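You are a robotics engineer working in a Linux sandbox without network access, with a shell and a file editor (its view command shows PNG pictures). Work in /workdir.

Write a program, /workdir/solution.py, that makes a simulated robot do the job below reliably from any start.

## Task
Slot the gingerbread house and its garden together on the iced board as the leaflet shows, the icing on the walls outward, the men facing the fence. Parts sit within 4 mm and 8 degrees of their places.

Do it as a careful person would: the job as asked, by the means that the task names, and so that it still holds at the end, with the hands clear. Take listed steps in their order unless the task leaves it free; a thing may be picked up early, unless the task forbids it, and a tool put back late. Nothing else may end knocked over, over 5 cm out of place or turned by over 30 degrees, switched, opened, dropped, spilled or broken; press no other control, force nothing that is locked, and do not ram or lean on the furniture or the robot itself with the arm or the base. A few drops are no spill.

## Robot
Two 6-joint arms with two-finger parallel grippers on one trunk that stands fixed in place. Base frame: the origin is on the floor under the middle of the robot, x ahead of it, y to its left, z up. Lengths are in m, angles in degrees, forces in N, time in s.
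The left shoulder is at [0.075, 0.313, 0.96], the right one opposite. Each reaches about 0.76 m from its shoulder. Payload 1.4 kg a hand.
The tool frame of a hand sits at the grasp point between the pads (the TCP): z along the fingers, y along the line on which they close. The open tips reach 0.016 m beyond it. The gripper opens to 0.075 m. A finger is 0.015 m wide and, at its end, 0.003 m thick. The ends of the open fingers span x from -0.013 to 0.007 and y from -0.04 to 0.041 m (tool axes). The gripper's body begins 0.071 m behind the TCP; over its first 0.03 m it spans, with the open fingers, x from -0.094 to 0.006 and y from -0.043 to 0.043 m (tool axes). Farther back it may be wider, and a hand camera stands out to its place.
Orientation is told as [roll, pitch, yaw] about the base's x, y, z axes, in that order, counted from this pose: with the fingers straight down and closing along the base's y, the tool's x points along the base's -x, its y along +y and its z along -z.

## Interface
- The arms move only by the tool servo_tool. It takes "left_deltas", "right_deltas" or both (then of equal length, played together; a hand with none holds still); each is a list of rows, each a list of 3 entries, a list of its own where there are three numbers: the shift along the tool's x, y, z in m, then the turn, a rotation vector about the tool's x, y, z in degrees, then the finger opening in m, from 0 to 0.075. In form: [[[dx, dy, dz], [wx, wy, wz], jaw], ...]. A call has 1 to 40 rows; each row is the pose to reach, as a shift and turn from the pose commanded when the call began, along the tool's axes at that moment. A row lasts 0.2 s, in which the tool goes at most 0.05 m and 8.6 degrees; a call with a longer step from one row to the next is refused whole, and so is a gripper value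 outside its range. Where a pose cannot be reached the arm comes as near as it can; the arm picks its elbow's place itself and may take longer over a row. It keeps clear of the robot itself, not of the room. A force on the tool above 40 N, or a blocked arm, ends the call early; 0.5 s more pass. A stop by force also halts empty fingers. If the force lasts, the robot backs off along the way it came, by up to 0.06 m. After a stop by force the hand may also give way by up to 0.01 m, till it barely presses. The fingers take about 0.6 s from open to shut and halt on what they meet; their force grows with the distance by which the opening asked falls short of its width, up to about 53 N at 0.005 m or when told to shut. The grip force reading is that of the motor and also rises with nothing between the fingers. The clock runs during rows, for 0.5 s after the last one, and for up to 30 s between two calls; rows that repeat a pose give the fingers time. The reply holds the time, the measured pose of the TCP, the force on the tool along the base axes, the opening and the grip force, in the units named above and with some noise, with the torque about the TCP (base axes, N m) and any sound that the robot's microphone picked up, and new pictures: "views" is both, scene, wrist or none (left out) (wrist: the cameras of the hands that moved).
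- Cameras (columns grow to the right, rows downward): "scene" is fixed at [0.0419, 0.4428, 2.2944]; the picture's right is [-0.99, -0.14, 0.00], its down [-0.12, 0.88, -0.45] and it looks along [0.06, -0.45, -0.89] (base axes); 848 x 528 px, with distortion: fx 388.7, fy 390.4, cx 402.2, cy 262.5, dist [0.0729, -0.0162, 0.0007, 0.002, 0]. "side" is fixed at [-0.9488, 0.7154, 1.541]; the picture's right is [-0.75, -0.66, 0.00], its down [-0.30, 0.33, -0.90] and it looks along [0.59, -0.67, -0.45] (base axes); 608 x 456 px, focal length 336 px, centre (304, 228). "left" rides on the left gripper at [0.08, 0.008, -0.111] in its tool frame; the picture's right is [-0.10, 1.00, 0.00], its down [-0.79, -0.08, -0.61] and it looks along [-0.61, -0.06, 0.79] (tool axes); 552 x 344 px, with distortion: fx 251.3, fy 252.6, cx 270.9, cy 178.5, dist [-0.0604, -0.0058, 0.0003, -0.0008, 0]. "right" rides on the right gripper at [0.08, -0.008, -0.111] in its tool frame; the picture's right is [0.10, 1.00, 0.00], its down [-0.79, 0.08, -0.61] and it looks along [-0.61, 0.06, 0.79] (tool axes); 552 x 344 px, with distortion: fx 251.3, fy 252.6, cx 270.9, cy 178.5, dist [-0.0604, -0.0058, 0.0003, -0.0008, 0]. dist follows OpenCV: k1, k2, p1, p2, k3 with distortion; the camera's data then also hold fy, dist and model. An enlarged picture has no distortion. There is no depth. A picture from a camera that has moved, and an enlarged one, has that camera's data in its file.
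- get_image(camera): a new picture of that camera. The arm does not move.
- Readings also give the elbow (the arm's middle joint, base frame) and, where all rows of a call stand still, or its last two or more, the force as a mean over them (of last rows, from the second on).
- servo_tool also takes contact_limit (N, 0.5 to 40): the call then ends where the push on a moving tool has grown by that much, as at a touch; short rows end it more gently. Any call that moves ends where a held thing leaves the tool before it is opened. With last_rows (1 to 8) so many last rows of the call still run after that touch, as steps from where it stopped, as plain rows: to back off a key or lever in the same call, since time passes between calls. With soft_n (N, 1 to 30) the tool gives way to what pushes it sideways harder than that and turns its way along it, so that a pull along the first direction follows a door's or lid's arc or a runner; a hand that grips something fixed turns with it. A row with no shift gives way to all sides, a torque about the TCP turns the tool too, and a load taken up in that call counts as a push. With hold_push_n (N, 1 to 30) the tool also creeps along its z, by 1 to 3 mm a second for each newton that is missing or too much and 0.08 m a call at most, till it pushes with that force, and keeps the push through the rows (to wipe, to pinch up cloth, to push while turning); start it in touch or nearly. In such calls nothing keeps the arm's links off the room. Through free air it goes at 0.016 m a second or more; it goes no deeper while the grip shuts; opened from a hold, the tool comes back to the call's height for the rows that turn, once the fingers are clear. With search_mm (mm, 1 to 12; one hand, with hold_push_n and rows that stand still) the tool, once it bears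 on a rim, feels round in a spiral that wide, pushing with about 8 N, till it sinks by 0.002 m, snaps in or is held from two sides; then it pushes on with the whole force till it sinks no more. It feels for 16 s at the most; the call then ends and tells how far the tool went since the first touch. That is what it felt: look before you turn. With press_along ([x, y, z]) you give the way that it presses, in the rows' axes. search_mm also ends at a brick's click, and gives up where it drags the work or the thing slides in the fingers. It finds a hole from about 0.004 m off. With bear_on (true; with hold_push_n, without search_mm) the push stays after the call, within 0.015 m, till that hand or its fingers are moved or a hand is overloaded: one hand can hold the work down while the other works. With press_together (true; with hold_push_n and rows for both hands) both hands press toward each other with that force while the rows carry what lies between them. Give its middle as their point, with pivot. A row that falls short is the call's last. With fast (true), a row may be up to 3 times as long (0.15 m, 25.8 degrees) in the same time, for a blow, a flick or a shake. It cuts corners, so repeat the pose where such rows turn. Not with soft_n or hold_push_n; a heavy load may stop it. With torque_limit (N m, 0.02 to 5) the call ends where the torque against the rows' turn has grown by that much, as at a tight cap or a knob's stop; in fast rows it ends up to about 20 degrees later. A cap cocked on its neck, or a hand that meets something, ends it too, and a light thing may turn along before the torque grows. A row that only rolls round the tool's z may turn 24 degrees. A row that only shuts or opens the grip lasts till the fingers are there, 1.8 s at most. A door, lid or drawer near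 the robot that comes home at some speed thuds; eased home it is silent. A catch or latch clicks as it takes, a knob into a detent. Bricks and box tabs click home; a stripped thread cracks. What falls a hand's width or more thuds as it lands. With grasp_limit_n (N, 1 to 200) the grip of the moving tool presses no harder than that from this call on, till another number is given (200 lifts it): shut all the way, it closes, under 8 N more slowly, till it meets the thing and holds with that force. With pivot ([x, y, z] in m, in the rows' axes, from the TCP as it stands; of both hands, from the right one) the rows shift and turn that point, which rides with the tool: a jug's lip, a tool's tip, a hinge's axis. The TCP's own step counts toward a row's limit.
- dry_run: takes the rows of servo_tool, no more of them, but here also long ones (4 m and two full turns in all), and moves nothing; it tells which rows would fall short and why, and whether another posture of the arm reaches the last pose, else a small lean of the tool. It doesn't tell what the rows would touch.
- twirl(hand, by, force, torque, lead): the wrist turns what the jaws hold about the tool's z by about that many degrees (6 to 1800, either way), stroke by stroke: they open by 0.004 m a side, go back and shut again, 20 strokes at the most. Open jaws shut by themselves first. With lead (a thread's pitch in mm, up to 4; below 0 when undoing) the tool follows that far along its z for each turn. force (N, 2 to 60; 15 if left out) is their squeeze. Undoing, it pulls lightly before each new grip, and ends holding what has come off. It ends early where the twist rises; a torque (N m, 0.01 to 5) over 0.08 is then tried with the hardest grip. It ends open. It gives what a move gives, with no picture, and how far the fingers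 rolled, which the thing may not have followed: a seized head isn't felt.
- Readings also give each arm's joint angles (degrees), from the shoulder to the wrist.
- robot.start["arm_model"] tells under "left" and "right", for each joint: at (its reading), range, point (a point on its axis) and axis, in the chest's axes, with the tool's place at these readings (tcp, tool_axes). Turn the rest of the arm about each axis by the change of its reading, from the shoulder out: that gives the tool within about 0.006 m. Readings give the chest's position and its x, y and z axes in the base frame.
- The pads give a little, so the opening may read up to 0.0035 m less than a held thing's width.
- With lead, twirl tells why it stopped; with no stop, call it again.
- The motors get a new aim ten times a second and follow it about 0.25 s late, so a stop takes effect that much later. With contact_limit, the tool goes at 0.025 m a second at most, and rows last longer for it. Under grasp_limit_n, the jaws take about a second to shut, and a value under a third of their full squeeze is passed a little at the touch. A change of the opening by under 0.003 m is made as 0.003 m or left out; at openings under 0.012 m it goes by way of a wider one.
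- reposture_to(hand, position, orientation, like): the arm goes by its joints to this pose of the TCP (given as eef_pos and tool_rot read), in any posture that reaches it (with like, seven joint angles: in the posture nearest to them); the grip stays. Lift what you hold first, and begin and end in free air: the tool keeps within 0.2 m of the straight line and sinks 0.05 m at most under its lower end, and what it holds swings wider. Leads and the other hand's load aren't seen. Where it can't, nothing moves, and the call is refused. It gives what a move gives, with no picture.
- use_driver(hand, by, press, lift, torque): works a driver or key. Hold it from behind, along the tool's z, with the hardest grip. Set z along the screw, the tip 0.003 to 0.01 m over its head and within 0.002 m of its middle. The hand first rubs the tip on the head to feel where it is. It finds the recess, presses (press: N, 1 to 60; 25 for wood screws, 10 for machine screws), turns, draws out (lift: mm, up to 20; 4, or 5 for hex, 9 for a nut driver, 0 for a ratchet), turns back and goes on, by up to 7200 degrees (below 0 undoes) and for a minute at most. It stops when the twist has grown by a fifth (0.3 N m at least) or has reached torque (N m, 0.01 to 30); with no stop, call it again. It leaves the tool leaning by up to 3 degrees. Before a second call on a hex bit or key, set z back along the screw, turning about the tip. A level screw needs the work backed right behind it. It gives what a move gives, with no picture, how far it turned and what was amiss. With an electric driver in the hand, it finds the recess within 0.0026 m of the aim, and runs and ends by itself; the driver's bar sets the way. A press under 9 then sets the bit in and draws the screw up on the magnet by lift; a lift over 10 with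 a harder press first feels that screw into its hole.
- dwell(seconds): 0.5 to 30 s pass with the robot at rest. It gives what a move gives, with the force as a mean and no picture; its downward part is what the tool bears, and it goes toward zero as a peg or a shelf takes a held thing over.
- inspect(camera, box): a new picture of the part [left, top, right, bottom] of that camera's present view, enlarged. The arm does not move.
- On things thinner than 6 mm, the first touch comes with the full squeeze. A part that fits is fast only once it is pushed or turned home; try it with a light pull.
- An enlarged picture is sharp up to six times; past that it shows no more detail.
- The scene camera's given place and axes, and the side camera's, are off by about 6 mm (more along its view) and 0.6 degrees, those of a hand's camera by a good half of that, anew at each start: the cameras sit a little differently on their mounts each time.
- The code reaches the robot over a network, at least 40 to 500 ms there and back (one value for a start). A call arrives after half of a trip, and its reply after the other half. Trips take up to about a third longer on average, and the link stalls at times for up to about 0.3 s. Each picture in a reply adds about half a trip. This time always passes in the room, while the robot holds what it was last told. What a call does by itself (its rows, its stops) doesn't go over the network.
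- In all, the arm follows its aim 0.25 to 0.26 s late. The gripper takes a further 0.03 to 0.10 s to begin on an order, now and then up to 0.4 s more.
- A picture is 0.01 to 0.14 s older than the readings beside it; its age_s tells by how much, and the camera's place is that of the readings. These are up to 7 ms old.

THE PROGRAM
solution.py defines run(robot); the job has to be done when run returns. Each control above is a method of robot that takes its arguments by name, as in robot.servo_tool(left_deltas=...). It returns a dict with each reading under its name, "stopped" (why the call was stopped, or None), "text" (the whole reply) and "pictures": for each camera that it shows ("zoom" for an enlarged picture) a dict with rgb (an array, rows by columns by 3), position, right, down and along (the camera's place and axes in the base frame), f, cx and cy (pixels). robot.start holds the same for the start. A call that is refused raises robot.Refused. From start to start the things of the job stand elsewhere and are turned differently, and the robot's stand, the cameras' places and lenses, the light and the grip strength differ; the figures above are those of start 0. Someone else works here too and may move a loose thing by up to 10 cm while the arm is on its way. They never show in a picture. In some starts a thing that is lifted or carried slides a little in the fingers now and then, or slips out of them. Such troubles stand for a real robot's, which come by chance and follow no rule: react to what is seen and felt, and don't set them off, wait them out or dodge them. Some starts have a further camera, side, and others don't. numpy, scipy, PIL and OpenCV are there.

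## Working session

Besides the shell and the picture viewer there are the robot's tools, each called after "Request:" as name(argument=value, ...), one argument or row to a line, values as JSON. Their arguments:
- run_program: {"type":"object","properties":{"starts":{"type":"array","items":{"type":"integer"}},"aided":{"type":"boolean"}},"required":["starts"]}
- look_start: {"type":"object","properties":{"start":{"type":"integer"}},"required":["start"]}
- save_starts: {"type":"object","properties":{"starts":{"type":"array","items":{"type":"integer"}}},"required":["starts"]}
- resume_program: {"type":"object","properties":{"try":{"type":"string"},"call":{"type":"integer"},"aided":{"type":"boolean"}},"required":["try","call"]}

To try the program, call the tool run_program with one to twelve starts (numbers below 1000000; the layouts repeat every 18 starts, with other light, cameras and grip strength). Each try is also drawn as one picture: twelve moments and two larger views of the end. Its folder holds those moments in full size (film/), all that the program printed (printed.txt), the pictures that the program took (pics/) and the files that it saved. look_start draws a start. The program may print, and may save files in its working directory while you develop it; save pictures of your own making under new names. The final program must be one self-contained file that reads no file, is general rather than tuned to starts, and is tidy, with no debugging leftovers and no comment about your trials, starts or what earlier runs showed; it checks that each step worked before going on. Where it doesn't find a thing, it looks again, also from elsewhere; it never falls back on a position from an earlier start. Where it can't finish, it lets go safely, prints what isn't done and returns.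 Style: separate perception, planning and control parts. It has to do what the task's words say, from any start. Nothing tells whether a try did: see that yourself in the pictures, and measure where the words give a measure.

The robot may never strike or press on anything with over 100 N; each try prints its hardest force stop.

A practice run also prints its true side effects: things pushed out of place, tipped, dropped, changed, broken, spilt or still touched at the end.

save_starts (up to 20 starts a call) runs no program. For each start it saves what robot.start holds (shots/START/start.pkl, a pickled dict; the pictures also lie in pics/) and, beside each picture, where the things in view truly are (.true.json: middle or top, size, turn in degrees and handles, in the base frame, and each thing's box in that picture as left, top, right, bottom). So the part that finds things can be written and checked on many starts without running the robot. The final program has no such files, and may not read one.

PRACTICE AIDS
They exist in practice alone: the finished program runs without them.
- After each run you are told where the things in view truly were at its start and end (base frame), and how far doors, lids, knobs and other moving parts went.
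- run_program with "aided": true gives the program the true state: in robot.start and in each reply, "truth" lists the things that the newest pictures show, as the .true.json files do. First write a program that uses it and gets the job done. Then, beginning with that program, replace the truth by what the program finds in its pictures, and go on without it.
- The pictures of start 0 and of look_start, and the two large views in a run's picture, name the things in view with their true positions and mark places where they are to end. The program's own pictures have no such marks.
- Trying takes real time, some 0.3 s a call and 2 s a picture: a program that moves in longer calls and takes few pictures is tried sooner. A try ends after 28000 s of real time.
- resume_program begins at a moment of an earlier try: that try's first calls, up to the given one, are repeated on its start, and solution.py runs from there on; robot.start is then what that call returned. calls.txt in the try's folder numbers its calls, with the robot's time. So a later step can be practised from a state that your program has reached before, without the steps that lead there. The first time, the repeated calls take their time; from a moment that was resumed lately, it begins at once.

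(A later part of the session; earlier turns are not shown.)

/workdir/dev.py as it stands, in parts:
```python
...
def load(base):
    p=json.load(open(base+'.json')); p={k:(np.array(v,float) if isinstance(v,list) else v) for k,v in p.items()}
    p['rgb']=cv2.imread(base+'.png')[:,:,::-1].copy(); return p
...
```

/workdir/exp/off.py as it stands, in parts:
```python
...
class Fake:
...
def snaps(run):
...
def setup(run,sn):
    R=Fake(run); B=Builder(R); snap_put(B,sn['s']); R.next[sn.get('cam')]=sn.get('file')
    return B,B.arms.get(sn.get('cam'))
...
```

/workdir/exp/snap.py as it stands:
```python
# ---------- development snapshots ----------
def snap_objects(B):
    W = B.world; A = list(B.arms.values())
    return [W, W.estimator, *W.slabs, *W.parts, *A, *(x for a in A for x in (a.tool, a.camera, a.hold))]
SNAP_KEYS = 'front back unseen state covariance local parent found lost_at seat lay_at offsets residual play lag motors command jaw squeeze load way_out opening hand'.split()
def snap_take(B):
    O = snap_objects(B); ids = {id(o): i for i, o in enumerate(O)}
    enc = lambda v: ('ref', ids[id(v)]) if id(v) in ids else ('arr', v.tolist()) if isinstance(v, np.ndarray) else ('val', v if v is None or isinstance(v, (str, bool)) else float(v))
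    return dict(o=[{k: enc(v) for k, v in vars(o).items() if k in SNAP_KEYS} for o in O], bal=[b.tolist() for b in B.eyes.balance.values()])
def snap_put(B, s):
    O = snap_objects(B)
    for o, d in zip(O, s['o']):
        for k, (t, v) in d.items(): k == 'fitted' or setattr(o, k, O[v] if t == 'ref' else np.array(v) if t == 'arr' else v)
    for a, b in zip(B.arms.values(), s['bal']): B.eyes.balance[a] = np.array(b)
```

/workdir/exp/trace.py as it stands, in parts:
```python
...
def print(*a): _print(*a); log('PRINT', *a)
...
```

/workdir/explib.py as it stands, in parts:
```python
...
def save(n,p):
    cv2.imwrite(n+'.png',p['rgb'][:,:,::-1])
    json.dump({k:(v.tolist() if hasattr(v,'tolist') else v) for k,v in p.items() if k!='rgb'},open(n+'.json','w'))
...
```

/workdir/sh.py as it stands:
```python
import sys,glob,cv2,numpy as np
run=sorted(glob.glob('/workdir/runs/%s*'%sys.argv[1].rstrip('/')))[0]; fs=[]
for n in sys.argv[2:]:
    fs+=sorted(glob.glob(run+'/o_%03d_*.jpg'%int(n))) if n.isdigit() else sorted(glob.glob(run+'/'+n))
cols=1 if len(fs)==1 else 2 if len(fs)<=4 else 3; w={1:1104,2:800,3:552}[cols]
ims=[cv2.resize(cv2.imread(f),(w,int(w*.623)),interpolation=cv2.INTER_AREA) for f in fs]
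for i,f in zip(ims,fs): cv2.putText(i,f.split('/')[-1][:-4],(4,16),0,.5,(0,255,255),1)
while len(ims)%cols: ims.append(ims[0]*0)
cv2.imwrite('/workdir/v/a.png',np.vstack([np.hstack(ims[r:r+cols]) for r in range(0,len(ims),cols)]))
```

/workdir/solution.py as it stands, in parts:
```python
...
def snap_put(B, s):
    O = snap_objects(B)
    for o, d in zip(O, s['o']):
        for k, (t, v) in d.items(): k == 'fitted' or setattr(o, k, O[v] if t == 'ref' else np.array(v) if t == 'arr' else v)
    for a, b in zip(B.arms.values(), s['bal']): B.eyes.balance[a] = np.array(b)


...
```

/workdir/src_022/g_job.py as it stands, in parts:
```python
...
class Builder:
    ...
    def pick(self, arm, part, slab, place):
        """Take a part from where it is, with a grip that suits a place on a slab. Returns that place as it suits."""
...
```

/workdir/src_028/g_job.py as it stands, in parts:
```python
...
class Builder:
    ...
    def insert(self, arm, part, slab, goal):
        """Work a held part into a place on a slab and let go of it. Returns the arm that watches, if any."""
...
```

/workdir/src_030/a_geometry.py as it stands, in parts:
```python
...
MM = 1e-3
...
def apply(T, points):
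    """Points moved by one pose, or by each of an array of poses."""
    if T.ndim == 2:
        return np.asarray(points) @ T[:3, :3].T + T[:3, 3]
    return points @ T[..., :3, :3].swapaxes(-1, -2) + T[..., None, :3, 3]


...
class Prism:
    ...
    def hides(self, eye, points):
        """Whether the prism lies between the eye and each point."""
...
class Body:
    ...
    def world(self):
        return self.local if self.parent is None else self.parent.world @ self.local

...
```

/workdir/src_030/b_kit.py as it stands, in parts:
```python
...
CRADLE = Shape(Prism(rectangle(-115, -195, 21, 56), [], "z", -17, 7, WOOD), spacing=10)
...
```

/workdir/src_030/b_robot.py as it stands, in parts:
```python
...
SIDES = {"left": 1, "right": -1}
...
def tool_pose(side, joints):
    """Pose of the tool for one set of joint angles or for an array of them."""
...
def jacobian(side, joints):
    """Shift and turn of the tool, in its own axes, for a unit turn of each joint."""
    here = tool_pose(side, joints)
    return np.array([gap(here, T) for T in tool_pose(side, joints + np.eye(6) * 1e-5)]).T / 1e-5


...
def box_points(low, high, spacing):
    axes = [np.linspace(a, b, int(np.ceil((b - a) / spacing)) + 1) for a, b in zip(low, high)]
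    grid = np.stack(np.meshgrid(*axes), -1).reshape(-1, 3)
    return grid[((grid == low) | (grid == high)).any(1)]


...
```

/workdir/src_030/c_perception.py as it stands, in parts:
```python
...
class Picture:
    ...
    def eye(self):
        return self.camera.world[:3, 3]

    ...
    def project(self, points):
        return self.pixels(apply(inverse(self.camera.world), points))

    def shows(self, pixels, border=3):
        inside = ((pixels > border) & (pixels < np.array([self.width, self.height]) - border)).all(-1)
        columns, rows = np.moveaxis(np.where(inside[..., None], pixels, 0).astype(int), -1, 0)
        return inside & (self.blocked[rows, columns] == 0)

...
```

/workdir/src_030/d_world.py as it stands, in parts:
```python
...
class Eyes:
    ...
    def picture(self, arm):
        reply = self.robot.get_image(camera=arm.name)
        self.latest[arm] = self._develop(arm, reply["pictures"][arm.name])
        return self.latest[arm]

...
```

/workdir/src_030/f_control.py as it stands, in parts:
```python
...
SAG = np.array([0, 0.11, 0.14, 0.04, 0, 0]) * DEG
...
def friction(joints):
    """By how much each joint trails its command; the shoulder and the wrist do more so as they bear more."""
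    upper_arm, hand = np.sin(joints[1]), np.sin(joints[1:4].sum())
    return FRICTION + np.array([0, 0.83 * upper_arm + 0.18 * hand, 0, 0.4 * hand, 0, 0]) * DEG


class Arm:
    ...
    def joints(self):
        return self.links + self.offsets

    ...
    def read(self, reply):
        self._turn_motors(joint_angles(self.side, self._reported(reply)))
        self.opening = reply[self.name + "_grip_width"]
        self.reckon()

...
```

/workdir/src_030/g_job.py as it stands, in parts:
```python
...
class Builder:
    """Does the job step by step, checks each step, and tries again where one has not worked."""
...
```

```bash
cd /workdir && cat > exp/miss.py <<'EOF'
import sys,pickle; sys.path.insert(0,'.')
from lib import *
J=pickle.load(open('runs/%s/joints.pkl'%sys.argv[1],'rb'))
for t0,t1 in zip(sys.argv[2::2],sys.argv[3::2]):
  for j in J:
    if float(t0)<=j['t']<=float(t1):
        s=SIDES[j['h']]; A,B,C=tool_pose(s,np.array([j['m0'],j['m'],j['m']-j['miss']]))
        print('%.0f %s n%d moved %s miss %s'%(j['t'],j['h'][0],j['n'],np.round((B-A)[:3,3]*1e3,1),np.round((B-C)[:3,3]*1e3,1)))
  print()
EOF
python exp/miss.py 030_start13 316 333 250 266; python exp/miss.py 030_start4 160 180; awk '$1>=132 && $1<=147' runs/030_start13/log.txt | grep -E 'push|line' | cut -c1-70;  awk '$1>=190 && $1<=215' runs/030_start2/log.txt | grep -E 'push|line|align' | cut -c1-110
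```

```text
317 r n1 moved [  0.1   1.5 -10.1] miss [-1.4  1.4 -3.4]
318 r n1 moved [-0.1 -1.8 -1.9] miss [-1.6  0.4 -4.4]
319 r n1 moved [0.3 0.2 3.5] miss [-1.2  0.6 -2. ]
321 r n3 moved [ -3.7  -3.5 -25.2] miss [-5.4 -2.1 -8.3]
322 r n2 moved [-0.2  1.1 -0.1] miss [-5.1 -2.   8.9]
324 r n4 moved [ 3.2  0.3 20.8] miss [-2.1 -1.2 -6.6]
325 r n2 moved [ 1.4  0.4 21.2] miss [-0.8 -0.6 -5.4]
327 r n2 moved [  1.9   2.4 -14.5] miss [ 2.4 -2.   1. ]
328 r n1 moved [ 0.4  0.4 -0.2] miss [ 2.8 -1.7  1.1]
329 r n1 moved [-0.3 -0.3 -0.1] miss [ 2.8 -1.7  1.1]
331 r n3 moved [ -4.2  -0.7 -27.1] miss [-1.3 -2.5 -8. ]
332 r n2 moved [ 0.5  0.4 -0.9] miss [-0.8 -2.2  8.4]

251 l n3 moved [ -1.    6.9 -24.2] miss [-2.4  0.6  0.4]
253 l n3 moved [  0.2  -2.4 -18.1] miss [-1.9  0.7 -0.4]
254 l n3 moved [ -0.9  -0.3 -16.4] miss [-2.5  0.5  0.6]
256 l n1 moved [ 0.6 -0.4 -0.3] miss [-1.6  0.1  0. ]
265 l n5 moved [ 0.1 -0.4 32.3] miss [ 0.5  0.1 -0.3]

161 r n1 moved [ 0.5  0.3 -0.3] miss [-1.4  2.  -0. ]
162 r n1 moved [-1.  -1.3  0. ] miss [-2.1  0.9 -0.2]
164 r n3 moved [  2.9  -3.3 -17.3] miss [ 0.5 -2.5  0.1]
165 r n3 moved [-2.   2.4 -9.7] miss [-0.1 -2.3  7.6]
167 r n4 moved [-0.6  2.  26.3] miss [-0.3 -0.4 -2.1]
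168 r n2 moved [-0.2 -0.5 22.2] miss [-0.6 -0.6  0.2]
170 r n2 moved [  0.4   1.6 -25.4] miss [-0.6  0.1 -3.4]
172 r n1 moved [ 2.2 -1.2  0.2] miss [-0.   0.6 -3.8]
173 r n1 moved [-1.1 -1.9  1.5] miss [-0.9 -0.7 -2.8]
174 r n3 moved [ -0.6   1.  -17.4] miss [-1.1 -0.9 -1.7]
176 r n3 moved [  0.2   0.7 -16.2] miss [-0.7 -0.5 -0.4]

  140     line  [-1.3 0.0 16.5 -0.1 0.3 0.0] 
  141     push  [-1.3 0.4 10.0 -0.0 0.1 0.0] 
  143     push  [0.9 0.5 4.0 0.1 -0.0 0.1] 
  144     push  [1.7 0.4 3.3 0.0 -0.3 0.1] 
  145     push  [1.6 0.4 3.2 0.0 -0.3 0.1] 
  191     line  [-0.4 0.7 17.5 0.0 0.1 0.1] 
  192     push  [-1.6 0.3 12.1 0.0 0.5 -0.0] 
  193     line  [-1.8 0.2 11.9 0.0 0.6 0.1] 
  195     line  [-1.8 0.1 11.8 0.0 0.6 0.1] 
  196     push  [-2.0 0.1 11.8 0.0 0.6 0.1] 
  197     push  [-2.2 0.1 11.5 0.0 0.6 0.1] 
  200    line  [4.6 0.1 22.6 0.1 -1.1 -0.0] 
  208     align right left ridge stick board True 0.79 hold [1.2 -0.1 -1.7 0.0 0.3 -0.2]  #20 #21 
```

```bash
cd /workdir
awk '$1>=150 && $1<=300' runs/030_start2/log.txt | grep -E 'align|grip |PRINT|refit|work_home  [TF]' | cut -c1-150;  grep -A8 -m1 '> work_home' runs/030_start2/log.txt | cut -c1-80;  python sh.py 030_start2 'o_019_*' 'o_022_*' >/dev/null; python -c "
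from PIL import Image; im=Image.open('v/a.png'); print(im.size); im.thumbnail((1300,700)); im.save('v/a.png')"
```

```text
  154      refit_loose right ridge stick True 0.81 mid [212.8 -59.9 749.3] yaw 51 up [ -0.   0. 100.] #16 
  179     align right left ridge stick board True 0.83 hold [1.0 -0.1 -1.7 0.0 0.3 -0.2]  #17 #18 
  189     align right ridge stick right rack True 0.66 hold [1.0 -0.1 -1.7 -0.0 0.3 -0.2]  #19  
  197    work_home  False 
  197   PRINT ridge stick: it does not go in
  208     align right left ridge stick board True 0.79 hold [1.2 -0.1 -1.7 0.0 0.3 -0.2]  #20 #21 
  218     align right ridge stick right rack True 0.78 hold [1.3 -0.1 -1.7 0.0 0.3 -0.1]  #22  
  225    work_home  False 
  225   PRINT ridge stick: it does not go in
  236     align right left ridge stick board True 0.84 hold [1.4 -0.1 -2.0 -0.0 0.2 -0.2]  #23 #24 
  246     align right ridge stick right rack True 0.74 hold [1.4 -0.1 -2.0 -0.0 0.2 -0.1]  #25  
  254    work_home  False 
  254   PRINT ridge stick: it does not go in
  265     align right left ridge stick board True 0.86 hold [1.7 -0.1 -1.9 -0.0 -0.1 -0.2]  #26 #27 
  275     align right ridge stick right rack True 0.71 hold [1.7 -0.1 -1.9 -0.0 -0.1 -0.2]  #28  
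  283    work_home  False 
  283   PRINT ridge stick: it does not go in
  189    > work_home 
  191     line  [-0.4 0.7 17.5 0.0 0.1 0.1] 
  192     push  [-1.6 0.3 12.1 0.0 0.5 -0.0] 
  193     line  [-1.8 0.2 11.9 0.0 0.6 0.1] 
  195     line  [-1.8 0.1 11.8 0.0 0.6 0.1] 
  196     push  [-2.0 0.1 11.8 0.0 0.6 0.1] 
  197     push  [-2.2 0.1 11.5 0.0 0.6 0.1] 
  197    work_home  False 
  197   PRINT ridge stick: it does not go in
(1600, 498)
```

View /workdir/v/a.png

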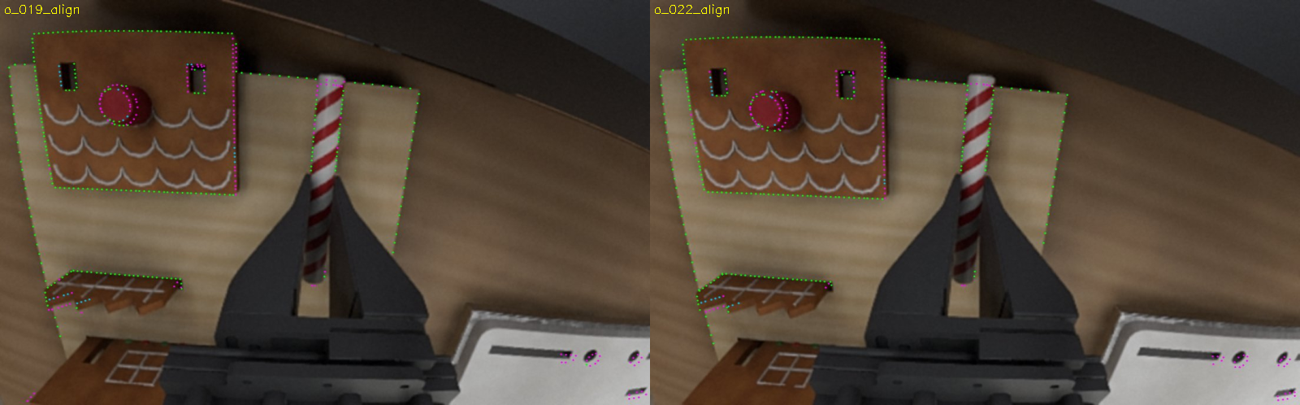

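```bash
cd /workdir && grep -E 'find right right rack|grip ' runs/030_start2/log.txt | head -3 | cut -c1-140; grep -E 'grip ' runs/030_start13/log.txt | head -2; python - <<'EOF'
import sys; sys.path.insert(0,'.'); sys.path.insert(0,'exp')
import inspect, off
print(open('exp/off.py').read()[:1800])
EOF
```

```text
   36  find right right rack True 0.84,0.55,0.41,0.40 0.452 -0.311 -78.5 [ 0.5  1.1 -0.9 -0.8  1.1  0.3] #4 (0.9s)
  146       grip right std score 0.1 lean 20 open 36
  343      grip left std score 14.4 lean 0 open 31
  103       grip right std score 10.6 lean 5 open 36
  401      grip left std score 4.8 lean 50 open 31
"offline perception harness: replays stored pictures with the world state at that moment"
import sys,os,time; sys.path.insert(0,'/workdir')
exec(open('/workdir/lib.py').read()); exec(open('/workdir/exp/snap.py').read())
class Fake:
    Refused=Exception
    def __init__(s,run): s.run=run; s.start=pickle.load(open('/workdir/shots/0/start.pkl','rb')); s.next={}
    def get_image(s,camera): return dict(pictures={camera:loadpic(s.next[camera])})
    def inspect(s,camera,box):
        d=loadpic(s.next[camera]); l,t,r,b=box; k=552/(r-l); f=d['f']*k; cx=(d['cx']-l)*k; cy=(d['cy']-t)*k
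        K=np.array([[d['f'],0,d['cx']-.5],[0,d.get('fy',d['f']),d['cy']-.5],[0,0,1]]); K2=np.array([[f,0,cx-.5],[0,f,cy-.5],[0,0,1]])
        m=cv2.initUndistortRectifyMap(K,np.array(d['dist']),None,K2,(552,int((b-t)*k)),cv2.CV_32FC1)
        return dict(pictures=dict(zoom=dict(rgb=cv2.remap(d['rgb'],*m,cv2.INTER_CUBIC),f=f,cx=cx,cy=cy)))
def snaps(run):
    out=[]
    with open(run+'/snaps.pkl','rb') as f:
        while True:
            try: out.append(pickle.load(f))
            except EOFError: break
    files=sorted((f[:-4] for f in glob.glob(run+'/pics/*.png') if '/000_' not in f),key=lambda f:int(os.path.basename(f).split('_')[0]))
    for s,f in zip([s for s in out if s['tag']=='pic'],files): s['file']=f
    return out
def mmdeg(s): return '[%s]' % ' '.join('%.1f' % v for v in np.r_[s[:3] / MM, s[3:] / DEG])
def setup(run,sn):
    R=Fake(run); B=Builder(R); snap_put(B,sn['s']); R.next[sn.get('cam')]=sn.get('file')
    return B,B.arms.get(sn.get('cam'))
def main_slab(B,arm):
    pic=B.eyes.latest[arm]; c=arm.camera.world; p=c[:3,3]+c[:3,2]*(B.world.table-c[2,3])/min(c[2,2],-.3)
    if arm.load is None: return min(B.world.slabs,key=lambda s:np.linalg.norm(apply(s.world,s.shape.box.mean(0))-
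```

```bash
cd /workdir && python - <<'EOF'
import sys; sys.path.insert(0,'exp')
exec(open('exp/off.py').read())
from PIL import Image
tiles=[]
for run in ('runs/030_start2','runs/030_start13','runs/030_start4'):
    S=[s for s in snaps(run) if s['tag']=='pic' and s['cam']=='right' and not s['zoom'] and 'file' in s]
    best=[]
    for sn in S:
        B,arm=setup(run,sn)
        if not B.world.racks['right'].found or arm.load is not None: continue
        pic=B.eyes.picture(arm); P=apply(B.world.cradle.world,np.array([[-115,-195,3]])*MM); px=pic.project(P)
        st=B.world.parts[7]
        if pic.shows(px,25).all() and not pic.hides(P,[p for p in B.world.parts if p.found]).any(): best.append((np.linalg.norm(pic.eye-P[0]),sn['file'],px[0],pic.project(apply(B.world.cradle.world,box_points(*CRADLE.box,1)))))
    best.sort(key=lambda b:b[0])
    for d,f,px,box in best[:2]:
        im=np.array(Image.open(f+'.png').convert('RGB')); x,y=int(px[0]),int(px[1]); r=45
        im=cv2.copyMakeBorder(im,r,r,r,r,0)[y:y+2*r,x:x+2*r]; im=cv2.resize(im,None,fx=4,fy=4,interpolation=cv2.INTER_CUBIC)
        for p in box: cv2.circle(im,(int((p[0]-x+r)*4),int((p[1]-y+r)*4)),2,(0,255,0),-1)
        cv2.putText(im,run[9:]+' %.2f'%d,(4,14),0,.5,(255,255,0)); tiles.append(im)
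Image.fromarray(np.hstack(tiles[:4])).save('v/a.png')
EOF
```

```text
Still running in the background as job /tmp/bash_jobs.1000/8082784aaf4d (pid 14857).
```

View /workdir/v/a.png

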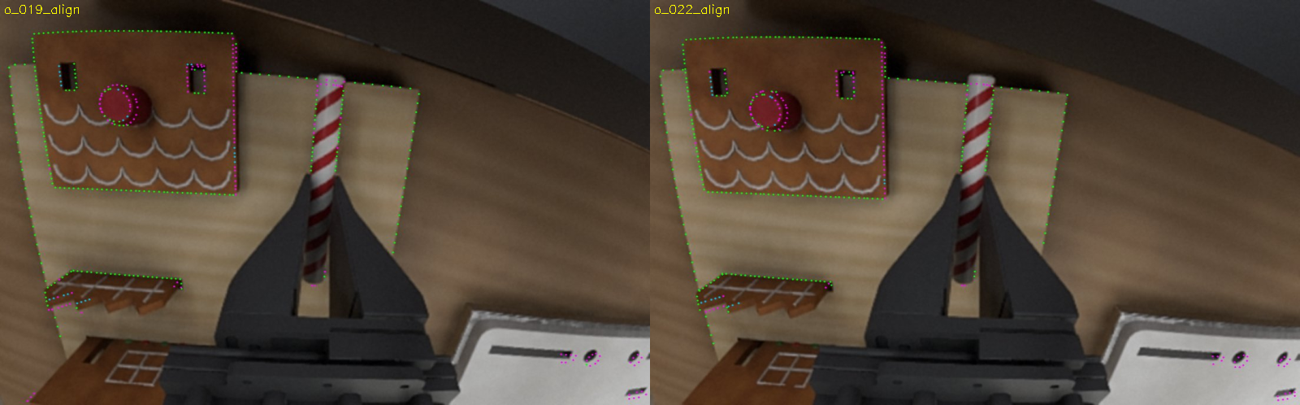

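```bash
kill -- -$(cat /tmp/bash_jobs.1000/8082784aaf4d/pid); cd /workdir && OMP_NUM_THREADS=1 timeout 300 python - <<'EOF'
import sys; sys.path.insert(0,'exp')
exec(open('exp/off.py').read())
from PIL import Image
tiles=[]
for run,t1 in (('runs/030_start2',150),('runs/030_start13',125)):
    S=[s for s in snaps(run) if s['tag']=='pic' and s['cam']=='right' and not s['zoom'] and 'file' in s and s['t']<t1][-7:]
    best=[]; R=Fake(run); B=Builder(R); arm=B.arms['right']
    for sn in S:
        snap_put(B,sn['s']); R.next['right']=sn['file']
        if not B.world.racks['right'].found or arm.load is not None: continue
        pic=B.eyes.picture(arm); P=apply(B.world.cradle.world,np.array([[-115,-195,3]])*MM); px=pic.project(P)
        if pic.shows(px,25).all(): best.append((np.linalg.norm(pic.eye-P[0]),sn['file'],px[0],pic.project(apply(B.world.cradle.world,box_points(*CRADLE.box,1)))))
    best.sort(key=lambda b:b[0])
    for d,f,px,box in best[:2]:
        im=np.array(Image.open(f+'.png').convert('RGB')); x,y=int(px[0]),int(px[1]); r=55
        im=cv2.copyMakeBorder(im,r,r,r,r,0)[y:y+2*r,x:x+2*r]; im=cv2.resize(im,None,fx=3,fy=3,interpolation=cv2.INTER_CUBIC)
        for p in box: cv2.circle(im,(int((p[0]-x+r)*3),int((p[1]-y+r)*3)),2,(0,255,0),-1)
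        cv2.putText(im,run[9:]+' %.2f'%d,(4,14),0,.5,(255,255,0)); tiles.append(im)
Image.fromarray(np.hstack(tiles[:4])).save('v/b.png'); print(len(tiles))
EOF
```

```text
4
```

View /workdir/v/b.png

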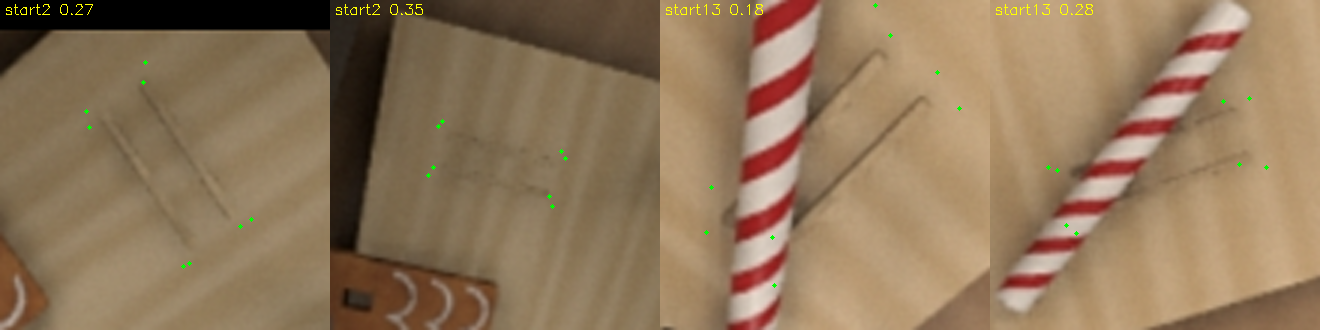

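```bash
cd /workdir
cat > exp/fric.py <<'EOF'
import sys,pickle,glob; sys.path.insert(0,'.')
from lib import *
def levers(side,q):
    J=jacobian(side,q); T=tool_pose(side,q); c=np.array([-0.03,0,-0.1])
    return (T[2,:3]@(J[:3]+np.cross(J[3:].T,c).T))
data=[]
for d in sorted(glob.glob('runs/028_start*')+glob.glob('runs/030_start*')):
    J=pickle.load(open(d+'/joints.pkl','rb'))
    for h in SIDES:
        rows=[]
        for j in J:
            if j['h']!=h: continue
            q=j['m']; y=j['c']-j['m']+SAG-j['way']*friction(q)
            old=j['lag'].mean(0)+j['way']*(j['lag'][1]-j['lag'][0])/2
            free=j['n']>=6 and j['n'] not in (15,25) and np.abs(j['want']).max()>6*DEG or not j['load'] and j['n']!=4
            rows.append((y,old,j['way'],levers(SIDES[h],q),free,(np.kron(np.eye(2),tool_pose(SIDES[h],q)[:3,:3])@jacobian(SIDES[h],q))[:3],j['n']))
        data.append((d[5:]+h[0],rows))
pickle.dump(data,open('/tmp/fric.pkl','wb'))
EOF
OMP_NUM_THREADS=1 timeout 500 python exp/fric.py && cat > exp/fric2.py <<'EOF'
import pickle,numpy as np
DEG=np.pi/180
data=pickle.load(open('/tmp/fric.pkl','rb'))
L=np.array([1,.4,.25,.1,.1,.05])
def run(sd,noise,walk,verbose=False):
    allo,alln=[],[]
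    for name,rows in data:
        th=np.zeros((6,4)); P=np.array([np.diag((np.array(sd)*DEG)**2)]*6); eo,en=[],[]
        for y,old,way,h,free,J,n in rows:
            g=h/L; F=np.c_[np.ones(6),g,way,way*np.abs(g)]; pred=(F*th).sum(1); ok=np.abs(way)>.99
            if not free: continue
            r=(y-pred)*ok
            if np.abs(r).max()<1.5*DEG: eo.append(np.linalg.norm(J@((y-old)*ok))); en.append(np.linalg.norm(J@r))
            P+=np.eye(4)*(walk*DEG)**2
            PF=np.einsum('jab,jb->ja',P,F); S=(PF*F).sum(1)+(noise*DEG)**2
            S=S*np.maximum(1,np.abs(r)/np.sqrt(S)/2.5)**2
            K=PF/S[:,None]*ok[:,None]; th+=K*r[:,None]; P-=K[:,:,None]*PF[:,None]
        allo+=eo; alln+=en
        if verbose: print(name,len(eo),'old %.1f/%.1f new %.1f/%.1f'%(*np.percentile(eo,[50,90])*1e3,*np.percentile(en,[50,90])*1e3))
    print(sd,noise,walk,'old',np.round(np.percentile(allo,[50,90,98])*1e3,2),'new',np.round(np.percentile(alln,[50,90,98])*1e3,2))
run((.15,.2,.15,.2),.14,.005,True)
for a in (((.15,0,.15,0),.14,.005),((.15,.2,.15,.2),.14,0),((.15,.2,.15,.2),.14,.02),((.15,.2,.15,0),.14,.005),((.15,0,.15,.2),.14,.005)): run(*a)
EOF
OMP_NUM_THREADS=1 timeout 500 python exp/fric2.py
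```

```text
028_start11l 126 old 2.4/4.5 new 2.2/4.5
028_start11r 131 old 1.3/2.7 new 1.3/2.5
028_start13l 94 old 2.1/4.7 new 2.1/5.4
028_start13r 109 old 2.3/4.4 new 2.2/4.1
028_start16l 99 old 1.8/3.9 new 1.8/3.6
028_start16r 104 old 1.8/3.1 new 1.9/3.6
028_start2l 112 old 2.4/4.3 new 1.9/4.4
028_start2r 106 old 2.6/4.7 new 2.2/4.0
028_start5l 129 old 2.1/3.8 new 1.3/3.1
028_start5r 106 old 1.5/2.9 new 1.2/2.0
028_start7l 113 old 2.2/4.0 new 2.2/3.9
028_start7r 127 old 2.0/4.5 new 1.9/4.1
030_start13l 196 old 2.0/4.3 new 2.0/4.0
030_start13r 258 old 5.9/11.5 new 3.1/6.9
030_start14l 82 old 1.9/3.4 new 1.6/3.0
030_start14r 78 old 1.5/3.0 new 1.2/2.4
030_start17l 149 old 1.7/3.4 new 1.2/2.7
030_start17r 126 old 1.6/2.8 new 1.2/2.2
030_start2l 199 old 2.1/4.5 new 2.1/4.2
030_start2r 128 old 3.5/7.4 new 2.8/6.2
030_start4l 218 old 1.8/3.1 new 1.6/3.0
030_start4r 222 old 2.4/4.3 new 2.0/3.8
030_start8l 127 old 1.4/2.6 new 1.5/2.6
030_start8r 155 old 2.0/3.6 new 1.5/2.9
(0.15, 0.2, 0.15, 0.2) 0.14 0.005 old [2.06 5.01 9.51] new [1.76 4.   6.64]
(0.15, 0, 0.15, 0) 0.14 0.005 old [2.06 5.01 9.45] new [1.78 4.04 6.55]
(0.15, 0.2, 0.15, 0.2) 0.14 0 old [2.05 5.   9.45] new [1.85 4.43 7.6 ]
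(0.15, 0.2, 0.15, 0.2) 0.14 0.02 old [2.06 5.01 9.51] new [1.84 3.95 6.09]
(0.15, 0.2, 0.15, 0) 0.14 0.005 old [2.06 5.01 9.45] new [1.77 4.03 6.56]
(0.15, 0, 0.15, 0.2) 0.14 0.005 old [2.06 5.01 9.45] new [1.76 4.03 6.58]
```

```bash
cd /workdir && wc src/*.py && cat exp.sh
```

```text
   229   1180   9085 src/a_geometry.py
   321   2638  18799 src/b_kit.py
   144   1111   7749 src/b_robot.py
   372   2398  20321 src/c_perception.py
   406   2435  20934 src/d_world.py
   437   3251  26547 src/e_planning.py
   332   1880  16376 src/f_control.py
   468   2240  22055 src/g_job.py
  2709  17133 141866 total
#!/bin/bash
# usage: exp.sh [file.py]  -> solution.py = src/[a-y] + tracing + file (may redefine main(B))
cat src/[a-y]_*.py exp/snap.py exp/trace.py $1 > solution.py
```

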